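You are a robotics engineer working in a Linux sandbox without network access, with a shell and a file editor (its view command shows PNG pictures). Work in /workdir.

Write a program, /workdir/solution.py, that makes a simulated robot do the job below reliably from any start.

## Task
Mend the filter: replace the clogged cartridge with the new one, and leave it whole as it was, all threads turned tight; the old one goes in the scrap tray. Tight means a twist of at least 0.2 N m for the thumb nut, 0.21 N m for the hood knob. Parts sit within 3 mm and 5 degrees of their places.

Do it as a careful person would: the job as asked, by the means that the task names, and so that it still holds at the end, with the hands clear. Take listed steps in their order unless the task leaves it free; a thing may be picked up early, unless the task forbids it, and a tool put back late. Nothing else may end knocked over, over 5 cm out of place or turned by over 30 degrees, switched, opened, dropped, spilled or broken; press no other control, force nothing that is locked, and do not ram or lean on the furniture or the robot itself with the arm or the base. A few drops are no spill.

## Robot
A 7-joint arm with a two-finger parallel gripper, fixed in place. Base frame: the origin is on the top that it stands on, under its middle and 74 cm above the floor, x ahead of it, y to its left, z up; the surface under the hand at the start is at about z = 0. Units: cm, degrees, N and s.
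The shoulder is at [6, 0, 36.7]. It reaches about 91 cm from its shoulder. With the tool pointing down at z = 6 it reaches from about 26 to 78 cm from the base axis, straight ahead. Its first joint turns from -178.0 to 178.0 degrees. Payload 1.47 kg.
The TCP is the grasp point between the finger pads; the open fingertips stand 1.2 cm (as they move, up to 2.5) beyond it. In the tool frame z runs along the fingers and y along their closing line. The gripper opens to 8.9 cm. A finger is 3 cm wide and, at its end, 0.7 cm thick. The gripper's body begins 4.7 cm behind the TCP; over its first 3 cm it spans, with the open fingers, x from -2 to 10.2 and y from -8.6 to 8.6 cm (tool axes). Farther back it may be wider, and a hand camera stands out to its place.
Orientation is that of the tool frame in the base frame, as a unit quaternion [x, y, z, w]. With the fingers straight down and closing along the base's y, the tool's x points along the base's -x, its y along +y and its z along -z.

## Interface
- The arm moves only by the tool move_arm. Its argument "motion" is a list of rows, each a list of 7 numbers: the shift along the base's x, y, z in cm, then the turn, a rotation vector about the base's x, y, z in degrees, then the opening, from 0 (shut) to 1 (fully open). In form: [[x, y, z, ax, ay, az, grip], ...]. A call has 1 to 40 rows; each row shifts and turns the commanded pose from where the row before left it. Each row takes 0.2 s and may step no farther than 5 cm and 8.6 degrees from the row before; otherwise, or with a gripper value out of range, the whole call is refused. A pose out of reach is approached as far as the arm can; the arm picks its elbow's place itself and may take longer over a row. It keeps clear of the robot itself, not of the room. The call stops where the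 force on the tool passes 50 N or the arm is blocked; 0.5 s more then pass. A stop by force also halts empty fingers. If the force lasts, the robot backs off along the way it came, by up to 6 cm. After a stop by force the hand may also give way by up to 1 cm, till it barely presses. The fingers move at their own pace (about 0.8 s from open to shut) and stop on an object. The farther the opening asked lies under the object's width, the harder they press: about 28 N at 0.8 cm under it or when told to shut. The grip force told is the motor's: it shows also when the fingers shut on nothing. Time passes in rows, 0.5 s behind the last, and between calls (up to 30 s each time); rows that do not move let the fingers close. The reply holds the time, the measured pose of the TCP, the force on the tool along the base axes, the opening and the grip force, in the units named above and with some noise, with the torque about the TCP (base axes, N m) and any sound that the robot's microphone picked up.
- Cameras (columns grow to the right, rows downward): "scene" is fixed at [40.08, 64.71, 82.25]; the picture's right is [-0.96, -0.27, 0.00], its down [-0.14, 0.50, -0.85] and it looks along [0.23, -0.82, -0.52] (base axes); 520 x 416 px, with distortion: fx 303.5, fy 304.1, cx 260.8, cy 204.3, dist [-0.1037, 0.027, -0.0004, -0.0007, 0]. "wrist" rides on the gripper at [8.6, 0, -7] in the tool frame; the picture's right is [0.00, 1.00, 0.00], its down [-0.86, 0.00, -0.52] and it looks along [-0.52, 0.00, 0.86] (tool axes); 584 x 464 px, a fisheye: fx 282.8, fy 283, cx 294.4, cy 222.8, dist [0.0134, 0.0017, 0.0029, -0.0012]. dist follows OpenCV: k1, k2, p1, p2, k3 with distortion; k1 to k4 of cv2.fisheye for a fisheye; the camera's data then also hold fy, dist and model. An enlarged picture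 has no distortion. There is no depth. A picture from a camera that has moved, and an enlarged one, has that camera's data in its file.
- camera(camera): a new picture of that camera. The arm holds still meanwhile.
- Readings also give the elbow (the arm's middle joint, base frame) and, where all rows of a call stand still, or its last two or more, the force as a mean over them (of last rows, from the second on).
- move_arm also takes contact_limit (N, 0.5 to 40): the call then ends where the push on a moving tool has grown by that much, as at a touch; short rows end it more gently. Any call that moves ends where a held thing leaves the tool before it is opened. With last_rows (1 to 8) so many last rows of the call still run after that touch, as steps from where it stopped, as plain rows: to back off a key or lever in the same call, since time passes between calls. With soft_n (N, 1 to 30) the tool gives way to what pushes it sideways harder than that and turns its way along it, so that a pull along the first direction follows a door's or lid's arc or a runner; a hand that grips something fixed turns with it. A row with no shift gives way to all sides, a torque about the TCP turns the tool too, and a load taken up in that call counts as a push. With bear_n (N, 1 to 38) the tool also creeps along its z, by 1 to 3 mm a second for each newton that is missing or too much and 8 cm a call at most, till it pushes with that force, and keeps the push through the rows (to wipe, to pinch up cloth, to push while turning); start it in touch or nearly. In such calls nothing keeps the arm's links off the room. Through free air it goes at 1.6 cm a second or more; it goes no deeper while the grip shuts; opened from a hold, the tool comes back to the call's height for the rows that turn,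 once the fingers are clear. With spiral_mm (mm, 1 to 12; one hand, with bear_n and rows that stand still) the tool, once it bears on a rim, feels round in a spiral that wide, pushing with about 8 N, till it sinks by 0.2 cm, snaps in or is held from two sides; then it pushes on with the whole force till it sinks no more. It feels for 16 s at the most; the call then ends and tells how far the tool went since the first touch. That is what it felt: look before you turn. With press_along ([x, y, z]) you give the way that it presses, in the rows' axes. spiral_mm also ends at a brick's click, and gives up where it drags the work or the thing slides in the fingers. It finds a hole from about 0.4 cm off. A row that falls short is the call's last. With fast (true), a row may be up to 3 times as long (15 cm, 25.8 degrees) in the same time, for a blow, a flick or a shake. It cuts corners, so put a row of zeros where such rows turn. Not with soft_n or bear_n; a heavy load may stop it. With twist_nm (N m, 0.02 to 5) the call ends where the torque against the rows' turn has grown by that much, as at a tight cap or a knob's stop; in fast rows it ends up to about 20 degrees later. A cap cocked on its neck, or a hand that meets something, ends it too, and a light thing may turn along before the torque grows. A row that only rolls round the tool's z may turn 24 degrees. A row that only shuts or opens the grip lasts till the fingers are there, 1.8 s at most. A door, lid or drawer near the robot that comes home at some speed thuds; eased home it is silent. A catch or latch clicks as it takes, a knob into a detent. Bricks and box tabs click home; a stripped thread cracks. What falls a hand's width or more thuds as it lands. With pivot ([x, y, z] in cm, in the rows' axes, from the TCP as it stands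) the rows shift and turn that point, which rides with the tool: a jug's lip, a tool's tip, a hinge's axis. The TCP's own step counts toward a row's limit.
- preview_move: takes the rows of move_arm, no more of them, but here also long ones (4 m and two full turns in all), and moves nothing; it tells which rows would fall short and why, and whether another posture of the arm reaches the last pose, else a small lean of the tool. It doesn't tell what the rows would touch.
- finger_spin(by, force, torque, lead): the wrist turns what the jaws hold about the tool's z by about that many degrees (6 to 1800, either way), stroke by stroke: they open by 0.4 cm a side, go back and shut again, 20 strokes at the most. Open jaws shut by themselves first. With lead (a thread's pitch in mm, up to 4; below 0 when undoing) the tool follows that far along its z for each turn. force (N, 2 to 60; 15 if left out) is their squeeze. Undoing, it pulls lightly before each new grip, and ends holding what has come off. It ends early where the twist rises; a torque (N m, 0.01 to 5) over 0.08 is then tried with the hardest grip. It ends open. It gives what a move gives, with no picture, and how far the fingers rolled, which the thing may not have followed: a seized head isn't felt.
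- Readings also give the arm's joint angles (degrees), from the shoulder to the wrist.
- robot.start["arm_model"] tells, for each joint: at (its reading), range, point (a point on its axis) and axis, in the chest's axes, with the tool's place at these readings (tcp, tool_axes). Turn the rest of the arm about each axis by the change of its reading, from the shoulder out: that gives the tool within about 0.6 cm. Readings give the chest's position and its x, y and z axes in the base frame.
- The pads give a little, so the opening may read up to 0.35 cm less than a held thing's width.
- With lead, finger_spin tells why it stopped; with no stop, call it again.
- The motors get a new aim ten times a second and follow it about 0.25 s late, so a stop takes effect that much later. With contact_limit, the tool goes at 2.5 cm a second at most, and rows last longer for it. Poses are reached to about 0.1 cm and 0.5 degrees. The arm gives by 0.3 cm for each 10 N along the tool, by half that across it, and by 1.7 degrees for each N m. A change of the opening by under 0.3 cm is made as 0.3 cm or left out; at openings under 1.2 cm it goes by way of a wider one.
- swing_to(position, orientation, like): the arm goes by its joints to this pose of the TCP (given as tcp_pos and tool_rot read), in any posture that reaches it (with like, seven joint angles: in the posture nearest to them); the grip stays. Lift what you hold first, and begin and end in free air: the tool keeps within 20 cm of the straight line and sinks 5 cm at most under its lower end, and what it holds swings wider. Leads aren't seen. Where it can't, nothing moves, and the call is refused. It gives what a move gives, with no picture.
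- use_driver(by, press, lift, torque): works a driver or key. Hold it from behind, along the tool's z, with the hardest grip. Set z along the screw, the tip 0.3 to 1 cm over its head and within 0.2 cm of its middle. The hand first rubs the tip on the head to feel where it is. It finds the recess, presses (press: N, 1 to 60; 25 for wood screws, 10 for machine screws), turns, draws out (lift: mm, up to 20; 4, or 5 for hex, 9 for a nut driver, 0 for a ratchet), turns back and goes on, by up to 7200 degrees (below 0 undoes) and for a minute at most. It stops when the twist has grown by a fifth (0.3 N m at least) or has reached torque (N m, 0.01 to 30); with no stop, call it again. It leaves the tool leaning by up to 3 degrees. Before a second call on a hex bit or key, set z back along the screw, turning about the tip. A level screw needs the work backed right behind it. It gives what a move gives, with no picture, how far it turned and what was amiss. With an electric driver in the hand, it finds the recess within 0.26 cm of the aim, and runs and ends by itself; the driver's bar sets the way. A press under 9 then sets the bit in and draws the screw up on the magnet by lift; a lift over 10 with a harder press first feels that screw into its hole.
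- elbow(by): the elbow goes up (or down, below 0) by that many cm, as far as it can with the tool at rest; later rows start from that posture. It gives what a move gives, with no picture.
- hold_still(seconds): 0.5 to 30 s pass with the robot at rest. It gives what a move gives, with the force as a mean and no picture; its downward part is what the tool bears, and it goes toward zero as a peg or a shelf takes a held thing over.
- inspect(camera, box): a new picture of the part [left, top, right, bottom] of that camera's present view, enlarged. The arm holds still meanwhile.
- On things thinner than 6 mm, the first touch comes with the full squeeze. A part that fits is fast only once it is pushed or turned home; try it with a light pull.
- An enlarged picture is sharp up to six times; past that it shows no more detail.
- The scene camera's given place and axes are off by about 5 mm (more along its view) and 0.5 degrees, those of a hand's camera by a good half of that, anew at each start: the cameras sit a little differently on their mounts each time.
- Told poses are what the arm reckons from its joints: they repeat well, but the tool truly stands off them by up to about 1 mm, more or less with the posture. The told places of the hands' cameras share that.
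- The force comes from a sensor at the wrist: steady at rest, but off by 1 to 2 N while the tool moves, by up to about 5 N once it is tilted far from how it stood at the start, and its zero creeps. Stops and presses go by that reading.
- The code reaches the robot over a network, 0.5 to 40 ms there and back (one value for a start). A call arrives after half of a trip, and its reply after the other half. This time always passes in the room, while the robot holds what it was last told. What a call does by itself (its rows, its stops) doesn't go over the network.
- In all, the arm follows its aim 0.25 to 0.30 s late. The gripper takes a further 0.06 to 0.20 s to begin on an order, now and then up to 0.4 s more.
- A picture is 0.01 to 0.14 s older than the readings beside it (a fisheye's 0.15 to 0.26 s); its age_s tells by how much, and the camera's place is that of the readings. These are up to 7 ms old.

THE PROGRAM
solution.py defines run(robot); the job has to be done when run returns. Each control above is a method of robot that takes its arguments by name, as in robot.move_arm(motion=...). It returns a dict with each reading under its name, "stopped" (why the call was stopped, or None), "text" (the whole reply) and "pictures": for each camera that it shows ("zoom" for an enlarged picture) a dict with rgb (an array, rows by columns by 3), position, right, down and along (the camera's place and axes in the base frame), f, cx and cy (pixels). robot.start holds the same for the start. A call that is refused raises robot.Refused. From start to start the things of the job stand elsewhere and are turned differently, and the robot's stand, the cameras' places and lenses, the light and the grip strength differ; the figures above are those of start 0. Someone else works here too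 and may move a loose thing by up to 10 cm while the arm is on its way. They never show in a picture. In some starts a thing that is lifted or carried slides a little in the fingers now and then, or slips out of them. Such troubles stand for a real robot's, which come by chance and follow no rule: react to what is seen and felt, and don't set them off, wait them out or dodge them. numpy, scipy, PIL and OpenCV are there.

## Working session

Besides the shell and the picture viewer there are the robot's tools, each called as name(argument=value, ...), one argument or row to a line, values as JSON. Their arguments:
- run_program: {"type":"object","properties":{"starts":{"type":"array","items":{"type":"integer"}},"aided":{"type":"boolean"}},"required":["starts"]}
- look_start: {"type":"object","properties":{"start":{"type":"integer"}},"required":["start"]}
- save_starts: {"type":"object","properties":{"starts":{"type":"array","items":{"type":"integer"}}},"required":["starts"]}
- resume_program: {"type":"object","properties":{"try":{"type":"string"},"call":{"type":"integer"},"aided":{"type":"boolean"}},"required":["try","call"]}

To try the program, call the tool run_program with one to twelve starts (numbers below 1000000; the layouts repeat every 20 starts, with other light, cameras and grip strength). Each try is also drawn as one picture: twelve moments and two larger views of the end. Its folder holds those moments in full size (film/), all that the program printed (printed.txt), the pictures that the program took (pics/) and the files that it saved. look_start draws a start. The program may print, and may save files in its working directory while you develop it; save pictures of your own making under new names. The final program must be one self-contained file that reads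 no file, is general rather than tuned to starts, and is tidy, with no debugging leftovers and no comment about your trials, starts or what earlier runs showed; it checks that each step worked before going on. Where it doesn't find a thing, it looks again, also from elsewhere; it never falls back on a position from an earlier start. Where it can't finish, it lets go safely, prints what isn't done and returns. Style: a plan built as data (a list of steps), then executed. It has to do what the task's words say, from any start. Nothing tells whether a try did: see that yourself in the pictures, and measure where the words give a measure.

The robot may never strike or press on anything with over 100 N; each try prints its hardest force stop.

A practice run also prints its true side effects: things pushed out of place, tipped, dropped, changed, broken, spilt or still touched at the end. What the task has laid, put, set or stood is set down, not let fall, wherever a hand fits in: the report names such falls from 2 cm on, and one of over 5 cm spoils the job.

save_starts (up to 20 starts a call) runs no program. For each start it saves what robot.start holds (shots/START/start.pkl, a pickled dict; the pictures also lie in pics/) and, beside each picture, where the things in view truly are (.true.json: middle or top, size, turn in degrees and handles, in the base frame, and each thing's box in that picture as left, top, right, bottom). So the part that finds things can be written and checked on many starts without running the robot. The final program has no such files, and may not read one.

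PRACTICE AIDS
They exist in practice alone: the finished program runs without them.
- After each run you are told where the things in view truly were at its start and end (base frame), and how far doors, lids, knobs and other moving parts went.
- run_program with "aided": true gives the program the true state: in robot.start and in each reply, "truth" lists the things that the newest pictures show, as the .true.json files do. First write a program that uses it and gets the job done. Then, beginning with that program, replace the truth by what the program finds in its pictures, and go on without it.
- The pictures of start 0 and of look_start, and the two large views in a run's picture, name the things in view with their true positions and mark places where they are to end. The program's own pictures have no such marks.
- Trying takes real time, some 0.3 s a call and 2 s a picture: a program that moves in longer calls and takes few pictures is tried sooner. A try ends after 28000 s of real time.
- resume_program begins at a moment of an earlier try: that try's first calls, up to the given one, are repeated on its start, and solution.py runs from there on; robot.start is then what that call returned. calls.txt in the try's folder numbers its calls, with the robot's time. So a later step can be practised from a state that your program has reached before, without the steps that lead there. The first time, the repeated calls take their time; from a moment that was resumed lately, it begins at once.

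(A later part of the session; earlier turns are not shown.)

```bash
cd /workdir && cat src/s0.py src/s1.py src/s2.py
```

```text
"""Replaces the clogged cartridge of an oil mist filter.

Lengths are in cm and angles in degrees. Places are in the base frame, with z counted from the bench.
A heading is the compass angle of the tool's x, the side that carries the hand camera.
"""
from dataclasses import dataclass
from itertools import product

import cv2
import numpy as np
from scipy import ndimage
from scipy.optimize import least_squares
from scipy.spatial.transform import Rotation


@dataclass(frozen=True)
class Part:
    """A round part. Heights are counted from its foot."""
    name: str
    tone: tuple         # lightness, warmth and greenness against the bench
    height: float
    drums: tuple        # radius, from, to
    rings: tuple        # radius, height: further circles on the top or bottom face
    width: float        # where the fingers hold it
    hold: float         # height of the TCP while they do
    seat: float         # height of its foot in the whole filter
    pitch: float = 0.0  # of its thread
    tight: float = 0.0  # N m

    @property
    def radius(self):
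        return max(drum[0] for drum in self.drums)

    @property
    def size(self):
        return max(self.radius, self.height / 2)

    @property
    def overlap(self):
        """How far it can slide down before it leaves the fingers."""
        return self.drums[-1][2] + finger_reach(self.width) - self.hold

    @property
    def carry(self):
        """The height of the TCP at which it clears the rod, even if it has slid."""
        return ROD_TOP + 0.3 + self.hold + self.overlap


KNOB = Part("hood knob", (-0.65, 0.17, 0.0), 1.9, ((0.9, 0, 0.6), (1.58, 0.6, 1.6)),
            ((1.33, 1.9), (0.4, 0)), 3.2, 2.9, 12.1, 0.1, 0.21)
HOOD = Part("filter hood", (-0.25, -0.68, -0.02), 9.1, ((2.9, 0, 9.0),),
            ((0.37, 9.1), (2.9, 8.62), (2.7, 0)), 5.8, 8.5, 3.0)
NUT = Part("thumb nut", (-0.15, 1.15, 0.29), 1.4, ((0.87, 0, 0.4), (1.28, 0.4, 1.4)),
           ((0.44, 1.4), (0.5, 0)), 2.6, 2.8, 9.9, 0.125, 0.2)
DISC = Part("clamp disc", (0.5, 0.15, 0.0), 1.4, ((2.0, 0, 0.3), (1.2, 0.3, 1.4)),
            ((0.445, 1.4), (0.52, 0)), 2.4, 2.95, 8.5)
OLD = Part("clogged cartridge", (-0.5, 0.9, 0.03), 5.5, ((2.0, 0, 5.5),),
           ((0.84, 5.5), (0.84, 0)), 4.0, 6.0, 3.0)
NEW = Part("new cartridge", (0.6, 0.23, 0.0), 5.5, OLD.drums, OLD.rings, 4.0, 6.0, 3.0)

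TRAY_TONE = (-0.75, 1.35, -0.46)
TRAY_FLOOR, TRAY_RIM = 0.4, 3.0
ROD_TOP = 12.9
HOOD_TOP = HOOD.seat + HOOD.height
VENT_RING = 2.31
FULL_OPENING = 8.9
OVER_ROD = ROD_TOP + 1.2
TRAVEL, SURVEY = 21.0, 32.0  # heights of the TCP
HOVER = 7.0               # from a part's top up to the TCP, for a close look
REACH = (26.5, 77.0)      # from the base's axis, with the fingers down near the bench
BASE, SHOULDER = np.zeros(3), np.array([6.0, 0.0, 36.7])
HAND_LENGTH, WRIST_OFFSET = 24.7, 7.6
STRETCH = 63.4            # from the shoulder to the wrist at most, so that the elbow stays bent
UP = np.array([0.0, 0.0, 1.0])
LEVEL = np.eye(3)[:2]


class Trouble(Exception):
    """A step that cannot be finished."""


class Slipped(Exception):
    """The held part has left the fingers."""

    def __str__(self):
        return "a part slipped out of the fingers"


# ---------------------------------------------------------------- geometry

def unit(v):
    return v / np.maximum(np.linalg.norm(v, axis=-1, keepdims=True), 1e-9)


def towards(degrees):
    """The level unit vector of a compass angle."""
    a = np.radians(degrees)
    return np.stack([np.cos(a), np.sin(a), np.zeros_like(a)], axis=-1)


def bearing(v):
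    return float(np.degrees(np.arctan2(v[1], v[0])))


def wrap(degrees, period=360):
    return (degrees + period / 2) % period - period / 2


def at_height(point, z):
    return np.array([point[0], point[1], z], float)


def apart(a, b):
    """The level distance between points."""
    return np.linalg.norm(np.asarray(a)[..., :2] - np.asarray(b)[..., :2], axis=-1)


def within_reach(point):
    """The nearest place at a point's height that the hand reaches with the fingers down."""
    level = towards(bearing(point)) * max(apart(point, BASE), REACH[0]) - at_height(SHOULDER, 0)
    farthest = WRIST_OFFSET + np.sqrt(STRETCH ** 2 - (point[2] + HAND_LENGTH - SHOULDER[2]) ** 2)
    return at_height(SHOULDER + level * min(farthest / np.linalg.norm(level), 1), point[2])


def lean(axis):
    return float(np.degrees(np.arccos(np.clip(axis[2], -1, 1))))


def square_to(axis):
    """Where the level x and y point once the upright is tipped over to an axis."""
    hinge = towards(bearing(axis) + 90)
    return Rotation.from_rotvec(hinge * lean(axis), degrees=True).apply(LEVEL)


def crossing(eyes, points):
    """The point nearest to the lines of sight from eyes through points, and by how much they miss it."""
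    blind = [np.eye(3) - np.outer(ray, ray) for ray in unit(np.subtract(points, eyes))]
    point = np.linalg.solve(sum(blind), sum(each @ eye for each, eye in zip(blind, eyes)))
    return point, sum(np.linalg.norm(each @ (point - eye)) for each, eye in zip(blind, eyes))


def level_grid(middle, reach, step):
    ticks = np.arange(-reach, reach + step / 2, step)
    return middle + np.stack(np.meshgrid(ticks, ticks, [0.0], indexing="ij"), axis=-1)[:, :, 0]


def tool_turn(heading, pitch=0.0):
    """The tool's orientation: fingers down at pitch 0, the camera's side raised by a pitch above 0."""
    return Rotation.from_euler("ZYX", [heading, -pitch, 180], degrees=True)


def finger_reach(opening):
    """How far the fingertips stand beyond the TCP."""
    return float(np.interp(opening, [0, 1.8, 3.0, 4.5, 6.3, 8.9], [2.5, 2.53, 2.49, 2.37, 2.05, 1.24]))


# ---------------------------------------------------------------- pictures

class View:
    """A picture with its camera model and, for the hand camera, the hand's state."""

    def __init__(self, picture, level=0.0, hand=None, mount=None):
        self.picture, self.level, self.rgb = picture, level, picture["rgb"]
        self.focal = np.array([picture["f"], picture.get("fy", picture["f"])])
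        self.centre = np.array([picture["cx"], picture["cy"]])
        self.dist = np.array(picture.get("dist", np.zeros(5)), float)
        self.fisheye = picture.get("model") == "fisheye"
        self.tcp, self.tool, self.opening = hand or (None, None, None)
        self.set_mount(mount)

    def set_mount(self, mount):
        """Corrects the camera's told pose by a shift and a turn in the tool's axes."""
        self.pos = np.array(self.picture["position"], float) - self.level * UP
        self.axes = np.array([self.picture[k] for k in ("right", "down", "along")], float)
        if mount is not None:
            self.pos = self.pos + self.tool.apply(mount[:3])
            self.axes = Rotation.from_rotvec(self.tool.apply(mount[3:])).apply(self.axes)

    def project(self, points):
        local = (np.asarray(points, float) - self.pos) @ self.axes.T
        xy, depth, k = local[..., :2], local[..., 2:], self.dist
        if self.fisheye:
            off = np.maximum(np.linalg.norm(xy, axis=-1, keepdims=True), 1e-9)
            angle = np.minimum(np.arctan2(off, depth), 1.6)
            xy = xy / off * angle * np.polyval([k[3], k[2], k[1], k[0], 1], angle ** 2)
        else:
            xy = xy / np.maximum(depth, 1e-3)
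            if k.any():
                r2 = np.minimum((xy ** 2).sum(axis=-1, keepdims=True), 1.5)
                xy = xy * np.polyval([k[4], k[1], k[0], 1], r2)
        return xy * self.focal + self.centre

    def rays(self, pixels):
        xy = (np.asarray(pixels, float) - self.centre) / self.focal
        k = self.dist
        bend = [k[3], k[2], k[1], k[0], 1] if self.fisheye else [k[4], k[1], k[0], 1]
        seen = np.maximum(np.linalg.norm(xy, axis=-1, keepdims=True), 1e-9)
        true = seen
        for _ in range(8):
            true = seen / np.polyval(bend, true ** 2)
        angle = true if self.fisheye else np.arctan(true)
        return np.concatenate([xy / seen * np.sin(angle), np.cos(angle)], axis=-1) @ self.axes

    def on_plane(self, pixels, point, normal=UP):
        rays = self.rays(pixels)
        slope = rays @ normal
        slope = np.where(np.abs(slope) < 1e-6, 1e-6, slope)
        return self.pos + rays * (np.dot(point - self.pos, normal) / slope)[..., None]

    def scale(self, point):
        """Pixels to the centimetre at a point."""
        return self.focal[0] / np.linalg.norm(point - self.pos)

    def inside(self, pixels, margin=1):
        h, w = self.rgb.shape[:2]
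        u, v = pixels[..., 0], pixels[..., 1]
        within = (u >= margin) & (u <= w - 1 - margin) & (v >= margin) & (v <= h - 1 - margin)
        if self.fisheye:
            within &= np.linalg.norm(pixels - self.centre, axis=-1) < 0.49 * w
        return within

    def hidden(self, points):
        """Which points the fingers or the gripper's body hide from the hand camera."""
        hidden = np.zeros(points.shape[:-1], bool)
        if self.tool is None:
            return hidden
        to_tool = self.tool.as_matrix()
        eye = (self.pos - self.tcp) @ to_tool
        span = (points - self.pos) @ to_tool
        span = np.where(np.abs(span) < 1e-9, 1e-9, span)
        half, tip = self.opening / 2, finger_reach(self.opening)
        blocks = [([-2.5, -7.5, -12], [2.6, 7.5, -4.3])]
        for side in (-1, 1):
            for wide, outer, end in ((1.6, 1.3, tip + 0.1), (1.6, 2.6, tip - 2.6), (1.8, 4.5, tip - 4.8)):
                y0, y1 = sorted((side * (half + 0.1), side * (half + outer)))
                blocks.append(([-wide, y0, -6], [wide, y1, end]))
        for low, high in blocks:
            a, b = (np.array(low) - eye) / span, (np.array(high) - eye) / span
            enter, leave = np.minimum(a, b).max(axis=-1), np.maximum(a, b).min(axis=-1)
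            hidden |= (enter < leave) & (enter < 1) & (leave > 0)
        return hidden

    def shows(self, points):
        return self.inside(self.project(points), 3) & ~self.hidden(points)

    def read(self, image, points):
        """An image's values where points of the room appear in it."""
        return sample(image, self.project(points))


def sample(image, pixels):
    """An image's values at any array of pixel positions."""
    flat = np.asarray(pixels, np.float32).reshape(-1, 2)
    rows = -(-len(flat) // 1024)
    padded = np.zeros((rows * 1024, 2), np.float32)
    padded[:len(flat)] = np.clip(flat, -1e4, 1e4)
    out = cv2.remap(image, padded.reshape(rows, 1024, 2), None, cv2.INTER_LINEAR, borderMode=cv2.BORDER_REPLICATE)
    return out.reshape(rows * 1024, -1)[:len(flat)].reshape(np.shape(pixels)[:-1] + image.shape[2:])


# ---------------------------------------------------------------- colours

def tones(view, blur=0.8):
    """Lightness, warmth and greenness of each pixel, as logarithms."""
    smooth = cv2.GaussianBlur(view.rgb.astype(np.float32), (0, 0), blur)
    r, g, b = np.moveaxis(np.log(smooth + 8), -1, 0)
    return np.dstack([(r + g + b) / 3, r - b, g - (r + b) / 2])


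def bench_points(view, middle):
    """Points round a place that a view shows; most of them are bare bench."""
    points = level_grid(at_height(middle, 0), 16, 1).reshape(-1, 3)
    return points[view.shows(points)]


def bench_tones(view, middle, blur=0.8):
    """The tones of a picture against those of the bench, which takes out light and colour cast."""
    image, points = tones(view, blur), bench_points(view, middle)
    if len(points) < 50:
        return image - np.median(image.reshape(-1, 3), axis=0)
    return image - np.median(view.read(image, points), axis=0)


def likeness(image, tone):
    """From 0 to 1, how well each pixel has the tone."""
    tone = np.array(tone, np.float32)
    coloured = abs(tone[1]) > 0.5
    spread = np.array([0.9, 0.4, 0.16] if coloured else [0.4, 0.17, 0.09], np.float32)
    return np.exp(-0.5 * (((image - tone) / spread) ** 2).sum(axis=-1) ** 2)


def bare_bench(view, middle):
    """The mask of the bare bench: the smooth area of its colour that spreads round a place."""
    image = bench_tones(view, middle, 1.2)
    slope = np.hypot(*(cv2.Sobel(image[..., 0], cv2.CV_32F, *d, ksize=1) for d in ((1, 0), (0, 1)))) / 2
    plain = (slope < 0.03) & (np.abs(image) < [1.0, 0.25, 0.08]).all(axis=-1) & (image[..., 0] < 0.55)
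    plain = ndimage.binary_opening(plain, iterations=3)
    labels, count = ndimage.label(plain)
    u, v = np.round(view.project(bench_points(view, middle))).astype(int).T
    hits = np.bincount(labels[v, u], minlength=count + 1)
    hits[0] = 0
    return (hits > max(0.06 * len(u), 20))[labels]


def hood_guesses(views):
    """Places where the pictures show a blue patch of the hood's size, the likeliest first."""
    bluish = []
    for view in views:
        image = tones(view)
        bluish.append(np.clip((np.median(image[..., 1]) - image[..., 1] - 0.45) / 0.4, 0, 1).astype(np.float32))
    places = level_grid(np.array([10.0, 0, 0]), 70, 1)
    workable = (np.abs(apart(places, BASE) - 52) < 26) & (places[..., 0] > -20)
    places = places[workable][:, None]
    ring = towards(np.arange(0, 360, 45.0))
    body = places + np.concatenate([2.2 * ring + HOOD_TOP * UP, 1.5 * ring + (HOOD_TOP - 2) * UP])
    votes, voters = 0, 0
    for view, blue in zip(views, bluish):
        seen = view.shows(body)
        votes = votes + (view.read(blue, body) * seen).mean(axis=1)
        voters = voters + seen.mean(axis=1)
    score, guesses = votes / (voters + 0.5), []
    while score.max() > 0.1 and len(guesses) < 3:
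        guesses.append(at_height(places[score.argmax(), 0], HOOD_TOP))
        score = score * (apart(places[:, 0], guesses[-1]) > 7)
    return guesses


def colour_spots(views, part, middle, plausible):
    """Where several views agree on a patch of the part's colour and size, the likeliest first.

    plausible(points) rates from 0 to 1 where the part's middle can be at all."""
    step, size = 0.5, part.size
    levels = np.arange(min(part.radius, part.height / 2), 15, 1.0)
    places = level_grid(at_height(middle, 0), 32, step) + levels[:, None, None, None] * UP

    def between(values, inner, outer):
        distance = apart(level_grid(np.zeros(3), np.ceil(outer), step), np.zeros(3))
        kernel = ((distance >= inner) & (distance <= outer)).astype(np.float32)
        return np.array([cv2.filter2D(layer, -1, kernel / kernel.sum()) for layer in values])

    scores = []
    for view in views:
        image, pixels = bench_tones(view, middle), view.project(places)
        seen = view.shows(places).astype(np.float32)
        match = sample(likeness(image, part.tone), pixels) * seen
        ground = sample(np.maximum(bare_bench(view, middle), likeness(image, TRAY_TONE)), pixels) * seen
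        alone = between(ground, size + 1, size + 4) / (between(seen, size + 1, size + 4) + 0.05)
        scores.append((between(match, 0, part.radius) - between(match, size + 1, size + 2.5)) * (0.4 + 0.6 * alone))
    ranked = np.sort(np.clip(scores, 0, 1), axis=0)[::-1]
    score = np.tensordot([0.3, 0.5, 0.2][:len(views)], ranked[:3], 1) * plausible(places)
    spots = []
    while score.max() > 0.05 and len(spots) < 3:
        spots.append(places[np.unravel_index(score.argmax(), score.shape)])
        score = score * (apart(places, spots[-1]) > size + 1.5)
    return spots


def tray_outline(views, middle):
    """The tray's middle, half sizes and compass angle, or None."""
    places = level_grid(at_height(middle, TRAY_RIM / 2), 40, 0.25)
    red, seen = 0, 0
    for view in views:
        shown = view.shows(places)
        red = red + shown * view.read(likeness(bench_tones(view, middle), TRAY_TONE), places)
        seen = seen + shown
    mask = ndimage.binary_fill_holes(ndimage.binary_closing(red > 0.35 * np.maximum(seen, 1), iterations=2))
    labels, count = ndimage.label(ndimage.binary_opening(mask, iterations=2))
    if count == 0:
        return None
    largest = labels == 1 + np.bincount(labels.ravel())[1:].argmax()
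    (x, y), size, angle = cv2.minAreaRect(places[largest][:, :2].astype(np.float32))
    whole = (seen[ndimage.binary_dilation(largest, iterations=3)] > 0).mean() > 0.98
    if not whole or min(size) < 8 or max(size) > 17:
        return None
    return np.array([x, y, 0.0]), np.array(size) / 2, angle
```

```bash
cd /workdir && cat src/s3.py src/s4.py
```

```text
# ---------------------------------------------------------------- shapes

@dataclass(frozen=True)
class Pose:
    """Where a part is: its middle, and its axis from foot to top."""
    part: Part
    middle: np.ndarray
    axis: np.ndarray

    @classmethod
    def standing(cls, part, foot):
        return cls(part, foot + UP * part.height / 2, UP)

    @property
    def foot(self):
        return self.middle - self.axis * self.part.height / 2

    @property
    def top(self):
        return self.middle + self.axis * self.part.height / 2

    @property
    def waist(self):
        """The middle of the widest drum."""
        _, low, high = max(self.part.drums)
        return self.foot + self.axis * (low + high) / 2

    @property
    def upright(self):
        return lean(self.axis) < 6

    @property
    def flipped(self):
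        return Pose(self.part, self.middle, -self.axis)

    @property
    def sag(self):
        """How far the lowest point lies under the middle."""
        return self.extent(-UP)

    def extent(self, direction):
        """How far the part reaches from its middle in a direction."""
        along, across = self.axis @ direction, np.linalg.norm(np.cross(self.axis, direction))
        ends = [(radius, z) for radius, *both in self.part.drums for z in both] + list(self.part.rings)
        return max(radius * across + (z - self.part.height / 2) * along for radius, z in ends)

    def same_as(self, other):
        return np.linalg.norm(self.middle - other.middle) < 0.25 and self.axis @ other.axis > 0.98

    def moved(self, shift, turn=(0, 0, 0), pivot=None):
        rotation = Rotation.from_rotvec(turn)
        pivot = self.middle if pivot is None else pivot
        return Pose(self.part, pivot + shift + rotation.apply(self.middle - pivot), rotation.apply(self.axis))


def outline(pose, view, spacing=0.2):
    """Points of a part's visible edges, with the edges' normals in the picture."""
    part, to_eye = pose.part, view.pos - pose.foot
    rise = to_eye @ pose.axis
    level = to_eye - rise * pose.axis
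    away = max(np.linalg.norm(level), 1e-6)
    points, tangents = [], []

    def circle(radius, z, limit):
        angles = np.linspace(-limit, limit, int(2 * limit * radius / min(spacing, radius / 3.5)) + 1, endpoint=False)
        c, s = np.cos(angles), np.sin(angles)
        points.append(np.stack([radius * c, radius * s, z + 0 * c], axis=1))
        tangents.append(np.stack([-s, c, 0 * c], axis=1))

    for radius, low, high in part.drums:
        limit = np.arccos(min(1.0, radius / away))
        circle(radius, low, np.pi if rise < low else limit)
        circle(radius, high, np.pi if rise > high else limit)
        z = np.arange(low + spacing, high - spacing / 2, 1.5 * spacing)
        for angle in (-limit, limit) if limit > 0.3 else ():
            points.append(np.stack([radius * np.cos(angle) + 0 * z, radius * np.sin(angle) + 0 * z, z], axis=1))
            tangents.append(np.tile(UP, (len(z), 1)))
    for radius, z in part.rings:
        circle(radius, z, np.pi)
    points, tangents = np.concatenate(points), np.concatenate(tangents)
    sight = points[:, None] + unit([away, 0, rise] - points)[:, None] * np.arange(0.05, 4, 0.1)[:, None]
    off, z = np.hypot(sight[..., 0], sight[..., 1]), sight[..., 2]
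    covered = sum((off < radius - 0.03) & (z > low + 0.01) & (z < high - 0.01) for radius, low, high in part.drums)
    frame = np.array([level / away, np.cross(pose.axis, level / away), pose.axis])
    points, tangents = pose.foot + points @ frame, tangents @ frame
    seen = ~covered.any(axis=1) & view.shows(points)
    along = unit(view.project(points + 0.02 * tangents) - view.project(points))
    return points[seen], along[seen, ::-1] * [1, -1]


class Edges:
    """The colour gradients of a picture, at a blur given in pixels."""

    def __init__(self, view, blur=1.5):
        self.view = view
        tone = cv2.GaussianBlur(np.log(view.rgb.astype(np.float32) + 20), (0, 0), blur)
        gx, gy = (cv2.Sobel(tone, cv2.CV_32F, *d, ksize=1) * blur / 2 for d in ((1, 0), (0, 1)))
        self.tensor = np.dstack([(gx * gx).mean(axis=2), (gx * gy).mean(axis=2), (gy * gy).mean(axis=2)])

    def across(self, pixels, normal):
        """How much stronger the gradient is along a normal than at right angles to it."""
        xx, xy, yy = np.moveaxis(sample(self.tensor, pixels), -1, 0)
        nx, ny = normal[..., 0], normal[..., 1]
        along = np.maximum(xx * nx * nx + 2 * xy * nx * ny + yy * ny * ny, 0)
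        return np.sqrt(along) - 1.5 * np.sqrt(np.maximum(xx + yy - along, 0))

    def slide(self, pose, shifts):
        """How well the outline matches at the best of the given shifts of a pose, and the pose there."""
        points, normals = outline(pose, self.view, 0.3)
        if len(points) < 15:
            return -1.0, pose
        pixels = self.view.project(shifts[:, None] + points)
        score = (np.tanh(self.across(pixels, normals) / 0.03) * self.view.inside(pixels)).mean(axis=1)
        return float(score.max()), pose.moved(shifts[score.argmax()])

    def nearest(self, pose, width):
        """The outline's points and normals, the edge pixel found near each, and how sure that is."""
        points, normals = outline(pose, self.view)
        if len(points) < 15:
            return np.zeros((0, 3)), np.zeros((0, 2)), np.zeros((0, 2)), np.zeros(0)
        pixels = self.view.project(points)
        steps = np.linspace(-1, 1, 31) * max(width * self.view.scale(pose.middle), 3.0)
        strength = self.across(pixels[:, None] + steps[:, None] * normals[:, None], normals[:, None])
        peak = np.zeros(strength.shape, bool)
        peak[:, 1:-1] = (strength[:, 1:-1] >= strength[:, :-2]) & (strength[:, 1:-1] >= strength[:, 2:])
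        rated = np.sqrt(np.maximum(strength, 0)) * peak * np.exp(-(steps / steps[-1]) ** 2)
        pick = rated.argmax(axis=1)
        sure = np.clip(strength[np.arange(len(pick)), pick] / 0.02, 0, 1) * (rated.max(axis=1) > 0)
        return points, normals, pixels + steps[pick, None] * normals, sure


def snap(pose, edges, shifts, turns=()):
    """Moves a pose along and about the given directions till its outline lies on the pictures' edges.

    Returns the pose, the share of the outline that found an edge, and the number of its points."""
    freedom = np.array([[*d, 0, 0, 0] for d in shifts] + [[0, 0, 0, *d] for d in turns], float)
    for width in (0.22, 0.14, 0.08, 0.05):
        found = [(each.view, *each.nearest(pose, width)) for each in edges]
        sure = np.concatenate([match[-1] for match in found])
        if len(sure) < 20:
            return pose, 0.0, 0

        def misses(amounts):
            shift, turn = np.split(amounts @ freedom, 2)
            turn = Rotation.from_rotvec(turn).as_matrix().T
            return np.concatenate([
                ((view.project(pose.middle + shift + (points - pose.middle) @ turn) - goal) * normals).sum(axis=1)
                / view.scale(pose.middle) for view, points, normals, goal, _ in found])

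        best = least_squares(lambda amounts: np.r_[misses(amounts) * sure, 0.03 * amounts], np.zeros(len(freedom)),
                             loss="cauchy", f_scale=width / 3, max_nfev=12).x
        share = float(np.mean((np.abs(misses(best)) < 0.045) * np.minimum(2 * sure, 1)))
        pose = pose.moved(*np.split(best @ freedom, 2))
    return pose, share, len(sure)


def fit_shifted(pose, view, directions, reach, turns=()):
    """Finds a part that may be shifted in one or two directions from a pose. Returns as snap does."""
    ticks = np.arange(-reach, reach + 0.01, 0.1)
    shifts = np.stack(np.meshgrid(*[ticks] * len(directions)), axis=-1).reshape(-1, len(directions)) @ directions
    pose = Edges(view, max(1.5, 0.06 * view.scale(pose.middle))).slide(pose, shifts)[1]
    return snap(pose, [Edges(view)], directions, turns)


def recognise(part, guess, views, ground):
    """The likeliest pose of a part that lies any way up near a guessed middle, and how well it matches."""
    coarse = [Edges(view, (0.05 + 0.02 * part.size) * view.scale(guess)) for view in views]
    fine = [Edges(view) for view in views]

    def best_of(poses, reach, step, count):
        shifts, rated = level_grid(np.zeros(3), reach, step).reshape(-1, 3), []
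        for pose in poses:
            scores, seen = zip(*[edges.slide(pose, shifts @ edges.view.axes) for edges in coarse])
            middle, miss = crossing([view.pos for view in views], [each.middle for each in seen])
            rated.append((sum(scores) - 0.3 * miss, Pose(part, middle, pose.axis)))
        return [pose for _, pose in sorted(rated, key=lambda pair: -pair[0])[:count]]

    def match(pose, pictures):
        return np.mean([edges.slide(pose, np.zeros((1, 3)))[0] for edges in pictures])

    def length(pose):
        return sum(len(outline(pose, view, 0.3)[0]) for view in views)

    def rating(pose):
        """A pose counts for more the more edges it explains, and for less if it does not rest on the ground."""
        afloat = pose.middle[2] - pose.sag - ground
        unlikely = 1.5 * max(-0.2 - afloat, 0) + np.clip(afloat - 0.1, 0, 0.15) + 0.03 * (abs(pose.axis[2]) < 0.999)
        return (match(pose, fine) + 0.7 * match(pose, coarse) - 0.5) * length(pose) / usual - unlikely

    fits = []
    for tilt, sides, count in zip(range(0, 181, 30), (1, 18, 24, 48, 24, 18, 1), (1, 2, 2, 3, 2, 2, 1)):
        axes = np.cos(np.radians(tilt)) * UP + np.sin(np.radians(tilt)) * towards(np.arange(sides) * 360 / sides)
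        for pose in best_of([Pose(part, guess, axis) for axis in axes], 1.3 + 0.45 * part.size,
                            0.08 + 0.03 * part.size, count):
            turns = level_grid(np.zeros(3), 0.18 * (tilt % 90 > 0), 0.09).reshape(-1, 3)[:, :2] @ square_to(pose.axis)
            fits += best_of([pose.moved(0, turn) for turn in turns], 0.5, 0.1, 1)
    fits = [snap(pose, fine, np.eye(3))[0] for pose in fits]
    fits += [snap(pose, fine, np.eye(3), square_to(pose.axis))[0] for pose in fits]
    waist = max(fits, key=lambda pose: match(pose, fine)).waist
    for axis in (UP, -UP):
        flat = Pose(part, waist, axis)
        fits.append(snap(flat.moved(waist - flat.waist), fine, np.eye(3))[0])
    usual = 1 + np.median([length(pose) for pose in fits])
    pose = max(fits, key=rating)
    return pose, match(pose, fine)


def vents(view, top, normal=UP, reach=2.0):
    """The ring of twelve vents on the hood's top, near a guessed middle.

    Returns the ring's middle in that plane, the vents' pixels and angles, and the ring's turn; or None."""
    scale = view.scale(top)
    blue = cv2.GaussianBlur(view.rgb[..., 2].astype(np.float32), (0, 0), max(1.0, 0.03 * scale))
    size = 2 * int(0.33 * scale) + 1
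    ground = cv2.morphologyEx(blue, cv2.MORPH_CLOSE, np.ones((size, size), np.uint8))
    dark = 1 - blue / np.maximum(ground, 1)
    labels, _ = ndimage.label(dark > 0.22)
    facing = abs(np.dot(unit(top - view.pos), normal))
    pixels = []
    for i, box in enumerate(ndimage.find_objects(labels), 1):
        blob = labels[box] == i
        area = blob.sum() / scale ** 2 / facing
        if 0.04 < area < 0.25 and max(blob.shape) < 0.62 * scale and blob.mean() > 0.55:
            row, col = ndimage.center_of_mass((np.minimum(dark[box], 0.4) - 0.2) * blob)
            pixels.append([box[1].start + col, box[0].start + row])
    if len(pixels) < 5:
        return None
    pixels = np.array(pixels)
    plane = square_to(normal)
    middles = level_grid(np.zeros(3), reach, 0.07).reshape(-1, 3)[:, :2]
    offsets = (view.on_plane(pixels, top, normal) - top) @ plane.T - middles[:, None]
    angles = np.arctan2(offsets[..., 1], offsets[..., 0])
    votes = np.exp(-((np.linalg.norm(offsets, axis=-1) - VENT_RING) / 0.2) ** 2)
    pattern = (votes * np.exp(12j * angles)).sum(axis=1)
    best = np.argmax(np.abs(pattern))
    turn, angles = np.degrees(np.angle(pattern[best])) / 12, np.degrees(angles[best])
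    misfit = wrap(angles - turn, 30)
    keep = (votes[best] > 0.2) & (np.abs(misfit) < 7)
    if keep.sum() < 5:
        return None
    return top + middles[best] @ plane, pixels[keep], (angles - misfit)[keep], turn


def fit_vents(pose, view, shifts, turns=(), reach=1.0):
    """Moves the hood's top along and about the given directions till its vents match; or None.

    Returns the pose and the turn of the vents' ring."""
    ring = vents(view, pose.top, pose.axis, reach)
    if ring is None or len(ring[1]) < 6:
        return None
    _, pixels, angles, turn = ring
    freedom = np.array([[*d, 0, 0, 0] for d in shifts] + [[0, 0, 0, *d] for d in turns], float)

    def misses(amounts):
        new = pose.moved(*np.split(amounts[1:] @ freedom, 2), pose.top)
        dots = VENT_RING * towards(angles + amounts[0])[:, :2] @ square_to(new.axis)
        return (view.project(new.top + dots) - pixels).ravel() / view.scale(pose.top)

    best = least_squares(misses, np.zeros(1 + len(freedom)), loss="soft_l1", f_scale=0.02)
    if np.median(np.abs(best.fun)) > 0.04:
        return None
    return pose.moved(*np.split(best.x[1:] @ freedom, 2), pose.top), turn + best.x[0]


def calibrate(sightings, guess):
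    """The hand camera's mount, the filter's axis and the vents' turn, from views of the vents; or None."""
    first = sightings[0][1][3]

    def misses(x):
        out = []
        for view, (_, pixels, angles, _) in sightings:
            view.set_mount(x[:6])
            around = first + x[8] + np.round((angles - first) / 30) * 30
            dots = at_height(x[6:8], HOOD_TOP) + VENT_RING * towards(around)
            out.append((view.project(dots) - pixels).ravel() / view.scale(guess))
        return np.concatenate(out + [x[:3] * 0.02, x[3:6]])

    best = least_squares(misses, np.r_[np.zeros(6), guess[:2], 0], x_scale=[0.1] * 3 + [0.005] * 3 + [0.1, 0.1, 1],
                         loss="soft_l1", f_scale=0.01)
    if np.median(np.abs(best.fun)) > 0.03 or np.linalg.norm(best.x[:3]) > 1.5:
        return None
    return best.x[:6], at_height(best.x[6:8], 0), first + best.x[8]


def label_band(views, foot):
    """How white the seated hood's side is at each whole degree round it, and how well that was seen."""
    around = towards(np.arange(360.0))
    band, above = (foot + HOOD.radius * around[:, None] + np.linspace(low, low + 2, 9)[:, None] * UP
                   for low in (2.6, 6.0))
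    white, weight = 0, 0
    for view in views:
        facing = np.clip(around @ unit((view.pos - foot) * [1, 1, 0]) - 0.4, 0, 1)
        warmth = tones(view)[..., 1].copy()
        blue = np.median(view.read(warmth, above[facing > 0]))
        seen = facing * view.shows(band).all(axis=1)
        white, weight = white + seen * (view.read(warmth, band) > blue + 0.5).mean(axis=1), weight + seen
    return white / np.maximum(weight, 1e-6), weight


def label_turn(before, after, turn):
    """Of the twelve turns that the vents allow, the one by which the label has gone round."""
    def mismatch(candidate):
        white, weight = (np.roll(values, -int(round(candidate))) for values in after)
        both = np.minimum(weight, before[1])
        return (both * (white - before[0]) ** 2).sum() / max(both.sum(), 1e-6) + 1e-5 * abs(candidate)
    return min((wrap(turn + 30 * k) for k in range(12)), key=mismatch)


def has_colour(view, pose, bench):
    """Whether a part's own colour shows where it is thought to be."""
    part = pose.part
    ring = towards(np.arange(0, 360, 20.0))[:, :2] @ square_to(pose.axis)
    points = np.concatenate([pose.foot + pose.axis * z + share * radius * ring for radius, low, high in part.drums
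                             for z in np.linspace(low, high, 10)[1:-1] for share in (0.5, 0.8)])
    points = points[view.shows(points)]
    if len(points) < 8:
        return False
    light, warmth, green = (view.read(tones(view), points) - bench - part.tone).T
    if abs(part.tone[1]) > 0.5:
        return np.mean((abs(warmth) < 0.5) & (abs(green) < 0.2)) > 0.3
    return np.mean((abs(warmth) < 0.25) & (abs(green) < 0.2) & (light * part.tone[0] > -0.36)) > 0.45


# ---------------------------------------------------------------- free room

def hand_points(opening):
    """Points on the fingers, the gripper and the camera, in the tool's axes."""
    half, tip = opening / 2, finger_reach(opening)
    points = [[x, side * (half + out), z] for side in (-1, 1) for x in (-1.5, 0, 1.5)
              for out, z in ((-0.4, tip), (0.8, tip), (1.3, tip - 1.5), (2.6, tip - 2.8), (4.2, tip - 5))]
    points += [[x, y, -4.7] for x in (-2, 0, 2.5) for y in np.linspace(-1, 1, 7) * (half + 4.2)]
    points += [[x, y, -4.7] for x in (5, 8, 11) for y in (-2.5, 0, 2.5)]
    return np.concatenate([points, 5.6 * towards(np.arange(0, 360, 30.0)) - 8.3 * UP])


def hand_sag(pitch, opening):
    """How far the hand's lowest point lies under the TCP."""
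    return -tool_turn(0, pitch).apply(hand_points(opening))[:, 2].min()


def arm_line(tcp, tool):
    """Points along the middle of the wrist and the forearm, with the elbow up."""
    down = tool.apply(UP)
    flange = tcp - HAND_LENGTH * down
    to_elbow = at_height(0.45 * flange, 52) - flange
    wrist = flange + WRIST_OFFSET * unit(to_elbow - (to_elbow @ down) * down)
    return np.concatenate([flange + np.outer([12, 6, 0], down), wrist + np.outer([0, 7, 14], unit(to_elbow))])


class Room:
    """The space round the filter, carved free wherever a picture shows bare bench behind it."""
    REACH = 45
    HANGING = 13  # above this height only what stands on something counts

    def __init__(self, middle):
        self.middle = at_height(middle, 0)
        self.voxels = level_grid(self.middle, self.REACH, 1)[:, :, None] + np.arange(30)[:, None] * UP
        self.unseen = np.ones(self.voxels.shape[:3], bool)
        self.distance = None

    def carve(self, view):
        pixels = view.project(self.voxels)
        bench = sample(bare_bench(view, self.middle).astype(np.float32), pixels) > 0.5
        red = sample(likeness(bench_tones(view, self.middle), TRAY_TONE), pixels) > 0.5
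        self.free(view.inside(pixels) & (bench | red & (self.voxels[..., 2] > TRAY_RIM)))

    def free(self, voxels):
        self.unseen &= ~voxels
        self.distance = None

    def gaps(self, points):
        """How far points are from whatever may stand there; below 0 inside it."""
        if self.distance is None:
            solid = self.unseen.copy()
            solid[..., self.HANGING:] = np.logical_and.accumulate(solid[..., self.HANGING - 4:], axis=2)[..., 4:]
            self.distance = ndimage.distance_transform_edt(~solid) - ndimage.distance_transform_edt(solid) + solid
        index = np.moveaxis(points - self.voxels[0, 0, 0], -1, 0)
        return ndimage.map_coordinates(self.distance, index, order=1, mode="nearest")
```

```bash
cd /workdir && cat src/s5.py src/s6.py
```

```text
# ---------------------------------------------------------------- the arm

class Arm:
    """The robot's controls, in terms of place, heading, pitch and the gap between the fingers."""

    def __init__(self, robot):
        self.robot, self.reading = robot, robot.start
        self.level, self.mount = 0.0, None
        self.gap, self.load = FULL_OPENING, None
        self.heading, self.pitch = bearing(self.tool.apply([1, 0, 0])), 0.0
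        self.aim, self.turn = self.tcp, self.tool
        self.first_view = self.look()

    @property
    def tcp(self):
        return np.array(self.reading["tcp_pos"], float) - self.level * UP

    @property
    def tool(self):
        return Rotation.from_quat(self.reading["tool_rot"])

    @property
    def twist(self):
        return self.reading["wrist_torque"][2]

    def set_level(self, rise):
        """Counts heights from a bench that lies so much higher than thought."""
        self.level += rise
        self.aim = self.aim - rise * UP

    def swing(self, to, heading):
        """Goes to a place in free air and takes the posture with the elbow up."""
        azimuth = bearing(to)
        try:
            self.reading = self.robot.swing_to(position=(to + self.level * UP).tolist(),
                                               orientation=tool_turn(heading).as_quat().tolist(),
                                               like=[azimuth, 0, 0, 120, 0, 60, azimuth - heading])
        except self.robot.Refused:
            self.go(to, heading)
        self.aim, self.turn, self.heading, self.pitch = to, tool_turn(heading), heading, 0.0
        if self.reading["stopped"]:
            self.aim, self.turn = self.tcp, self.tool
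            raise Trouble("the arm was stopped on its way")

    def relax(self, limit=50):
        """Brings the elbow back up if the third joint has wandered past a limit, or the arm is stretched out."""
        joints = self.reading["joint angles"]
        if abs(joints[2]) > limit or joints[3] < 28:
            self.rise(SURVEY)
            self.go(pitch=0.0)
            self.swing(within_reach(self.aim), self.heading)
            self.check_load()

    def rows(self, to, heading, pitch, step):
        shift, roll, nod = to - self.aim, heading - self.heading, pitch - self.pitch
        only_rolls = np.linalg.norm(shift) < abs(roll) / 1000 and pitch == self.pitch == 0
        count = max(1, int(np.ceil(max(np.linalg.norm(shift) / step, np.hypot(roll, nod) / (23 if only_rolls else 8)))))
        turns = [self.turn] + [tool_turn(self.heading + roll * k / count, self.pitch + nod * k / count)
                               for k in range(count + 1)]
        spins = [(after * before.inv()).as_rotvec(degrees=True) for before, after in zip(turns, turns[1:])]
        straighten = [[0, 0, 0, *spins[0]]] if np.linalg.norm(spins[0]) > 0.05 else []
        return straighten + [[*(shift / count), *spin] for spin in spins[1:]]

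    def motion(self, rows):
        return [[float(value) for value in (*row, np.clip(self.gap / FULL_OPENING, 0, 1))] for row in rows]

    def send(self, rows, **limits):
        """Runs rows of shifts and turns. Returns why they fell short, if they did."""
        motion = self.motion(rows)
        for first in range(0, len(motion), 40):
            self.reading = self.robot.move_arm(motion=motion[first:first + 40], **limits)
            if self.reading["stopped"] or "out of reach" in self.reading["text"]:
                return self.reading["stopped"] or "out of reach"
        return None

    def goal(self, to, heading, pitch):
        """Place, heading and pitch, each as it is now unless given."""
        return (self.aim if to is None else np.array(to, float), self.heading if heading is None else heading,
                self.pitch if pitch is None else pitch)

    def move(self, to=None, heading=None, pitch=None, gap=None, step=3.5, rest=0, **limits):
        """Moves in a straight line. Returns whether a limit ended the move early."""
        to, heading, pitch = self.goal(to, heading, pitch)
        self.gap = self.gap if gap is None else gap
        stopped = self.send(self.rows(to, heading, pitch, step) + [[0] * 6] * rest, **limits)
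        if not stopped:
            self.aim, self.turn, self.heading, self.pitch = to, tool_turn(heading, pitch), heading, pitch
        elif "row's line" in stopped:
            way = unit(to - self.aim)
            self.aim = self.aim + way * np.dot(self.tcp - self.aim, way)
            self.turn = tool_turn(self.heading, self.pitch)
        else:
            self.take_over((self.heading + heading) / 2)
        self.check_load()
        return bool(stopped)

    def take_over(self, near_heading):
        """Goes on from the measured pose, as the robot does after a stop."""
        self.aim, self.turn = self.tcp, self.tool
        ahead = self.tool.apply([1, 0, 0])
        self.heading = near_heading + wrap(bearing(ahead) - near_heading)
        pitch = 90 - lean(ahead)
        self.pitch = pitch if abs(pitch) > 3 else 0.0

    def check_load(self):
        lost = "left the tool" in (self.reading["stopped"] or "") or self.reading["finger_force"] < 4
        if self.load and lost:
            self.load = None
            raise Slipped

    def go(self, to=None, heading=None, pitch=None, gap=None, step=3.5, rest=0):
        """Moves through free air, and goes on by touch if stopped. After rows of rest it makes up what it missed by."""
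        goal = self.goal(to, heading, pitch)
        self.move(*goal, gap, step, rest)
        if self.reading["stopped"]:
            self.move(*goal, step=0.5, contact_limit=8)
        if self.reading["stopped"]:
            raise Trouble("the arm was stopped on its way")
        for tolerance in (0.06, 0.1) if rest else ():
            if np.linalg.norm(self.tcp - self.aim) > tolerance:
                place, self.aim = self.aim, self.tcp
                self.move(place, rest=rest)

    def reaches(self, to, heading, pitch):
        """Whether the arm could go over a place, tilt the hand there and come down."""
        over = within_reach(at_height(to, self.aim[2]))
        nod = (tool_turn(heading, pitch) * tool_turn(heading, self.pitch).inv()).as_rotvec(degrees=True)
        rows = [[*(over - self.aim), 0, 0, heading - self.heading], [0, 0, 0, *nod], [*(to - over), 0, 0, 0]]
        return "short" not in self.robot.preview_move(motion=self.motion(rows))["text"]

    def rise(self, z):
        """Goes up to a height; far out, it draws in once it is well over the bench."""
        if self.aim[2] < z - 0.05:
            top = at_height(self.aim, z)
            if apart(top, within_reach(top)) > 0.3:
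                self.go(at_height(top, np.clip(self.aim[2], min(z, OVER_ROD), z)))
                top = top if self.pitch else within_reach(top)
            self.go(top)

    def bear(self, force, spiral=None):
        """Presses along the fingers; with a spiral, feels round for the way in."""
        self.send([[0] * 6] * 3, bear_n=force, **({"spiral_mm": spiral} if spiral else {}))
        self.take_over(self.heading)
        self.check_load()

    def grip(self, width, hard=False):
        """Shuts the fingers on something. Returns whether it has that width."""
        self.move(gap=0.0 if hard else width - 0.3)
        return self.reading["finger_force"] > 4 and -0.55 < self.reading["opening"] - width < 0.2

    def clasp(self, width):
        """Shuts the fingers on something that may turn between them. Returns whether it is at most so wide."""
        self.move(gap=0.0)
        found = self.reading["opening"]
        return 1 < found < width + 0.15 and self.grip(found + 0.1)

    def release(self, gap):
        self.load = None
        self.move(gap=min(gap, FULL_OPENING))

    def release_moving(self, gap, shift):
        """Opens the fingers in the middle of a steady move."""
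        rows = [[*(shift / 6), 0, 0, 0]] * 3
        holding = self.motion(rows)
        self.load, self.gap = None, gap
        self.reading = self.robot.move_arm(motion=holding + self.motion(rows))
        self.take_over(self.heading)

    def wait(self, seconds):
        self.reading = self.robot.hold_still(seconds=seconds)

    def view(self, picture):
        return View(picture, self.level, (self.tcp, self.tool, self.reading["opening"]), self.mount)

    def look(self):
        return self.view(self.robot.camera(camera="wrist")["pictures"]["wrist"])

    def look_from_afar(self):
        return View(self.robot.camera(camera="scene")["pictures"]["scene"], self.level)

    def zoom(self, point, radius):
        """An enlarged view of the hand camera round a point."""
        first = self.first_view
        same = first.tcp + (first.tool * self.tool.inv()).apply(point - self.tcp)
        size = np.array(first.rgb.shape[1::-1])
        half = np.clip(radius * first.scale(same), 49, size[1] / 2 - 1)
        middle = np.clip(first.project(same), half, size - half)
        box = [int(value) for value in (*(middle - half), *(middle + half))]
        return self.view(self.robot.inspect(camera="wrist", box=box)["pictures"]["zoom"])


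# ---------------------------------------------------------------- the workplace

@dataclass(frozen=True)
class Grasp:
    """A way to take a part, and what it is good for: to "use" the part, to "turn" it over or just to "move" it."""
    tcp: np.ndarray
    heading: float
    width: float
    purpose: str = "use"
    pitch: float = 0.0
    turn: float = 0.0   # about the closing line

    @property
    def opening(self):
        return min(self.width + 1.2, FULL_OPENING)

    def likeness(self, other):
        return np.exp(-(np.linalg.norm(self.tcp - other.tcp) / 1.5) ** 2 - ((self.pitch - other.pitch) / 15) ** 2
                      - (wrap(self.heading - other.heading, 180) / 25) ** 2)


def headings(place):
    """The headings that the wrist allows over a place."""
    return bearing(place) + np.arange(-150, 151, 10.0)


def kept_clear(tcp, pose, heading, pitch, width):
    """A place of the TCP, drawn back along the fingers till the hand stays over what the part rests on."""
    down = tool_turn(heading, pitch).apply(UP)
    lowest = pose.middle[2] - pose.sag + 0.15 + hand_sag(pitch, width)
    return tcp + down * max(lowest - tcp[2], 0) / down[2]


def turning_grasps(pose):
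    """Grasps round a fallen part's waist, with the hand tilted against the turn."""
    tilt, width, azimuth = lean(pose.axis), 2 * pose.part.radius, bearing(pose.middle)
    turn = tilt if tilt < 140 or pose.part is DISC else tilt - 100
    pitch = -float(np.clip(turn - 70, 0, 33))
    for heading in headings(pose.middle) if tilt > 168 else [azimuth + wrap(bearing(pose.axis) - azimuth)]:
        ahead, _, down = tool_turn(heading, pitch).as_matrix().T
        tcp = kept_clear(pose.waist - 1.2 * down + (0.5 if tilt < 110 else 0) * ahead, pose, heading, pitch, width)
        if abs(heading - azimuth) <= 150:
            yield Grasp(tcp, heading, width, "turn", pitch, turn)


def moving_grasps(pose):
    """Grasps that only take a part out of a corner, each with a penalty for its awkwardness."""
    for heading, pitch in product(headings(pose.middle), (0.0, 35.0)):
        _, side, down = tool_turn(heading, pitch).as_matrix().T
        left, right, endwise = pose.extent(side), pose.extent(-side), abs(side @ pose.axis)
        width, middle = left + right, at_height(pose.middle + side * (left - right) / 2, pose.waist[2])
        if width > FULL_OPENING - 1.2:
            continue
        for depth, offset in product((1.3, 0.3) + ((-0.6,) if endwise > 0.9 else ()), (-1, 0, 1)):
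            tcp = middle + offset * towards(heading) - down * (finger_reach(width) - depth)
            penalty = 10 + 30 * endwise * np.sqrt(1 - endwise ** 2) + 6 * abs(offset) + 4 * (1.3 - depth) + pitch / 5
            yield penalty, Grasp(kept_clear(tcp, pose, heading, pitch, width), heading, width, "move", pitch)


def righting_grasps(pose):
    """The turning grasps toward either end that a part can stand on."""
    ends = [pose, pose.flipped] if pose.part in (OLD, NEW) and lean(pose.axis) > 60 else [pose]
    return [grasp for end in ends for grasp in turning_grasps(end)]


def grasps(pose):
    """The ways to take a loose part, each with a penalty."""
    part = pose.part
    if pose.upright:
        best = [(-10, Grasp(pose.foot + part.hold * UP, heading, part.width)) for heading in headings(pose.middle)]
    else:
        best = [(0, grasp) for grasp in righting_grasps(pose)]
    return best + list(moving_grasps(pose))


class Bench:
    """What is known of the things on the bench, and where the hand has room among them."""

    def __init__(self, axis):
        self.axis, self.room = axis, Room(axis)
        self.stack = [OLD, DISC, NUT, HOOD, KNOB]
        self.loose = {}
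        self.tray = None
        self.tone = None

    def note(self, view):
        self.room.carve(view)
        points = bench_points(view, self.axis)
        if view.tool is not None and len(points) > 200:
            self.tone = np.median(view.read(tones(view), points), axis=0)

    def unmap_known(self):
        """Takes the filter, the tray and the loose parts out of the map of unknown things."""
        voxels = self.room.voxels
        self.room.free((self.gaps(voxels, None) < 1.2) | (self.tray_margin(voxels) > 0) & (voxels[..., 2] < 6))

    def on_rod(self, pose):
        return apart(pose.middle, self.axis) < 0.7 and lean(pose.axis) < 15 and pose.foot[2] < ROD_TOP + 0.2

    def halfway_on(self, part):
        """The middle one of the poses that a part can have on the rod."""
        foot = (part.seat + ROD_TOP) / 2 if part.height < 3 else part.seat + 0.8
        return Pose.standing(part, at_height(self.axis, foot))

    def tray_margin(self, points):
        """How far inside the tray's rim points are."""
        middle, half, angle = self.tray
        local = (points - middle) @ towards(np.array([angle, angle + 90.0])).T
        return (half - np.abs(local)).min(axis=-1)

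    def in_tray(self, part):
        pose = self.loose.get(part)
        return pose is not None and self.tray_margin(pose.middle) > part.radius - 0.5 and pose.middle[2] < TRAY_RIM + 1

    def floor(self, point):
        return TRAY_FLOOR if self.tray_margin(point) > 0 else 0.0

    def gaps(self, points, skip):
        """How far points are from the filter, the tray's rim and the loose parts other than one."""
        solids = [(self.axis, 5.2, 0.8), (self.axis, 3.4, 3.8), (self.axis, 0.4, ROD_TOP)]
        solids += [(self.axis, part.radius, part.seat + part.height) for part in self.stack if part is not skip]
        for part, pose in self.loose.items():
            if part is not skip:
                spread = part.radius if lean(pose.axis) < 20 else np.hypot(part.radius, part.height / 2)
                solids.append((pose.middle, spread, pose.middle[2] + pose.sag))
        z = points[..., 2]
        offsets = [(apart(points, middle) - radius, z - top) for middle, radius, top in solids]
        offsets.append((np.abs(self.tray_margin(points)) - 0.4, z - TRAY_RIM))
        return np.min([np.hypot(np.maximum(out, 0), np.maximum(over, 0)) + np.minimum(np.maximum(out, over), 0)
                       for out, over in offsets], axis=0)

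    def crowding(self, tcp, heading, opening, skip, pitch=0.0):
        """0 where the hand has ample room and the wrist is at ease; over 10 where it may well touch something."""
        tool = tool_turn(heading, pitch)
        points = tcp + tool.apply(hand_points(opening))
        known = np.maximum(1.5 - self.gaps(points, skip), 0) ** 3
        unknown = np.maximum(2.0 - self.room.gaps(points), 0) ** 3
        line = arm_line(tcp, tool)
        forearm = np.maximum(7.5 - self.gaps(line, skip), 0) ** 2 + 0.3 * np.maximum(8 - self.room.gaps(line), 0) ** 2
        roll, stretch = abs(heading - bearing(tcp)), max(np.linalg.norm(line[3] - SHOULDER) - STRETCH, 0)
        return 4 * known.sum() + 0.3 * unknown.sum() + forearm.sum() + (roll / 110) ** 4 + 50 * stretch ** 2

    def screening(self, middle, heading, part):
        """How much stands between a part and the camera of a hand above it."""
        sight = middle + np.arange(2, 14)[:, None] * unit(8.6 * towards(heading) + 15 * UP)
        return (np.maximum(part.radius - self.gaps(sight, part), 0) ** 2).sum()

    def best_heading(self, tcp, opening, part, liked):
        """The heading with most room for the hand and a free view of the part in it."""
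        middle = tcp - (part.hold - part.height / 2) * UP
        return min(headings(tcp), key=lambda h: self.crowding(tcp, h, opening, part) + abs(h - liked) / 300
                   + 3 * self.screening(middle, h, part))

    def viewing_heading(self, middle, part, liked, avoided):
        """The heading with the freest view of a part from above, well apart from the avoided ones."""
        above = middle + (part.height / 2 + HOVER) * UP
        allowed = [h for h in headings(middle) if all(abs(wrap(h - other)) > 65 for other in avoided)]
        return min(allowed, key=lambda h: min(self.crowding(above, h, FULL_OPENING, None), 20) + abs(h - liked) / 300
                   + 3 * self.screening(middle, h, part))

    def cramp(self, grasp, part):
        return self.crowding(grasp.tcp, grasp.heading, grasp.opening, part, grasp.pitch)

    def ranked_grasps(self, pose, liked, failed):
        """The ways to take a loose part that have room: the best first, and those like one that has failed last."""
        ways = [(penalty + self.cramp(grasp, pose.part) + 40 * sum(map(grasp.likeness, failed))
                 + abs(grasp.heading - liked) / 300, grasp) for penalty, grasp in grasps(pose)]
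        return [grasp for cost, grasp in sorted(ways, key=lambda way: way[0]) if cost < 300]

    def supports(self, pose):
        """Whether a part can be at rest in a pose: on the ground, or on or against the filter."""
        lowest = pose.middle[2] - pose.sag
        return lowest > -0.35 and (lowest < 0.8 or apart(pose.middle, self.axis) < 6 + pose.part.radius)

    def free_spots(self, part, view, near, far):
        """Places round the filter where a view shows bare bench for a part, each with a rating of its room."""
        spots = (self.axis + np.arange(near, far, 1.5)[:, None, None] * towards(np.arange(0, 360, 10.0))).reshape(-1, 3)
        spots = spots[np.abs(apart(spots, BASE) - 51) < 20]
        patch = level_grid(np.zeros(3), part.radius + 2.5, 0.5).reshape(-1, 3)
        patch = spots[:, None] + patch[apart(patch, np.zeros(3)) <= part.radius + 2.5]
        bare = view.read(bare_bench(view, self.axis).astype(np.float32), patch) * view.shows(patch)
        spots = spots[bare.mean(axis=1) > 0.985]
        cost = 0.15 * apart(spots, self.axis) + 0.1 * np.maximum(9 - self.room.gaps(spots + 8 * UP), 0) ** 2
        cost += 0.3 * np.maximum(self.tray_margin(spots) + 4 + part.radius, 0) ** 2
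        for other, pose in self.loose.items():
            if other is not part:
                wanted = 11.0 if HOOD in (part, other) else 8.0
                cost += 0.5 * np.maximum(wanted - apart(spots, pose.middle), 0) ** 2
                way = self.axis + np.linspace(0, 1, 12)[:, None, None] * (spots - self.axis)
                cost += 0.3 * np.maximum(part.radius + other.radius + 1 - apart(way, pose.middle).min(axis=0), 0) ** 2
        return [(cost[i], spots[i]) for i in np.argsort(cost)]

    def parking(self, part, view, liked):
        """A place and a heading to set a part down with, or None."""
        options, opening = [], part.width + 1.6
        for cost, spot in self.free_spots(part, view, 10.5, 24)[:12]:
            tcp = spot + part.hold * UP
            heading = self.best_heading(tcp, opening, part, liked)
            options.append((cost + self.crowding(tcp, heading, opening, part), spot, heading))
        return min(options, key=lambda option: option[0])[1:] if options else None

    def tilted_places(self, held, view, height, pitch, opening):
        """Places of the TCP and headings for setting down a part that is held askew, the roomiest first.

        held is its pose from the TCP at heading 0. A part that will not stand yet needs room for the next grasp.
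        Far from the base, a steeply tilted hand keeps the last joint off its end."""
        part, options = held.part, []
        spots = [(cost + max(60 - apart(spot, BASE), 0) * (pitch > 40) + 2 * max(10 - self.headroom(spot[None])[0], 0),
                  at_height(spot, height)) for cost, spot in self.free_spots(part, view, 12, 28)]
        for cost, tcp in sorted(spots, key=lambda spot: spot[0])[:120]:
            for heading in bearing(tcp) + np.array([-100, -80, -60, 60, 80, 100] + [-30, 0, 30] * (pitch < 20)):
                hand = 2 * self.crowding(tcp, heading, opening, part, pitch)
                if cost + hand < 25:
                    left = held.moved(tcp, np.radians(heading) * UP, BASE)
                    then = [self.cramp(grasp, part) for grasp in righting_grasps(left)] if lean(left.axis) > 45 else [0]
                    options.append((cost + hand + 2 * min(then + [20]), tcp, heading))
        return [option[1:] for option in sorted(options, key=lambda option: option[0])]

    def headroom(self, points):
        """How far places are from the wall and other tall things."""
        return self.room.gaps(points * [1, 1, 0] + 25 * UP)

    def plausible(self, part, points, tried):
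        """From 0 to 1, whether a part's middle can be at these points; less so where it was looked for in vain."""
        z, from_axis = points[..., 2], apart(points, self.axis)
        resting = (z < part.size + 1.5) + 0.7 * (from_axis < 4 + part.radius)
        in_the_open = self.room.gaps(points * [1, 1, 0] + 9 * UP) > 0.5
        rating = np.minimum(resting, 1) * np.where(in_the_open | (from_axis < 8), 1, 0.25) * (1 - 0.01 * z)
        taken = [(pose.middle, other.radius + 0.5) for other, pose in self.loose.items() if other is not part]
        for middle, radius in taken + [(guess, 2.5) for guess in tried]:
            rating *= np.where(apart(points, middle) < radius, 0.3, 1)
        in_reach = (apart(points, BASE) > REACH[0] - 8) & (apart(points, BASE) < REACH[1] + 12)
        return rating * in_reach * (self.headroom(points) > 2)
```

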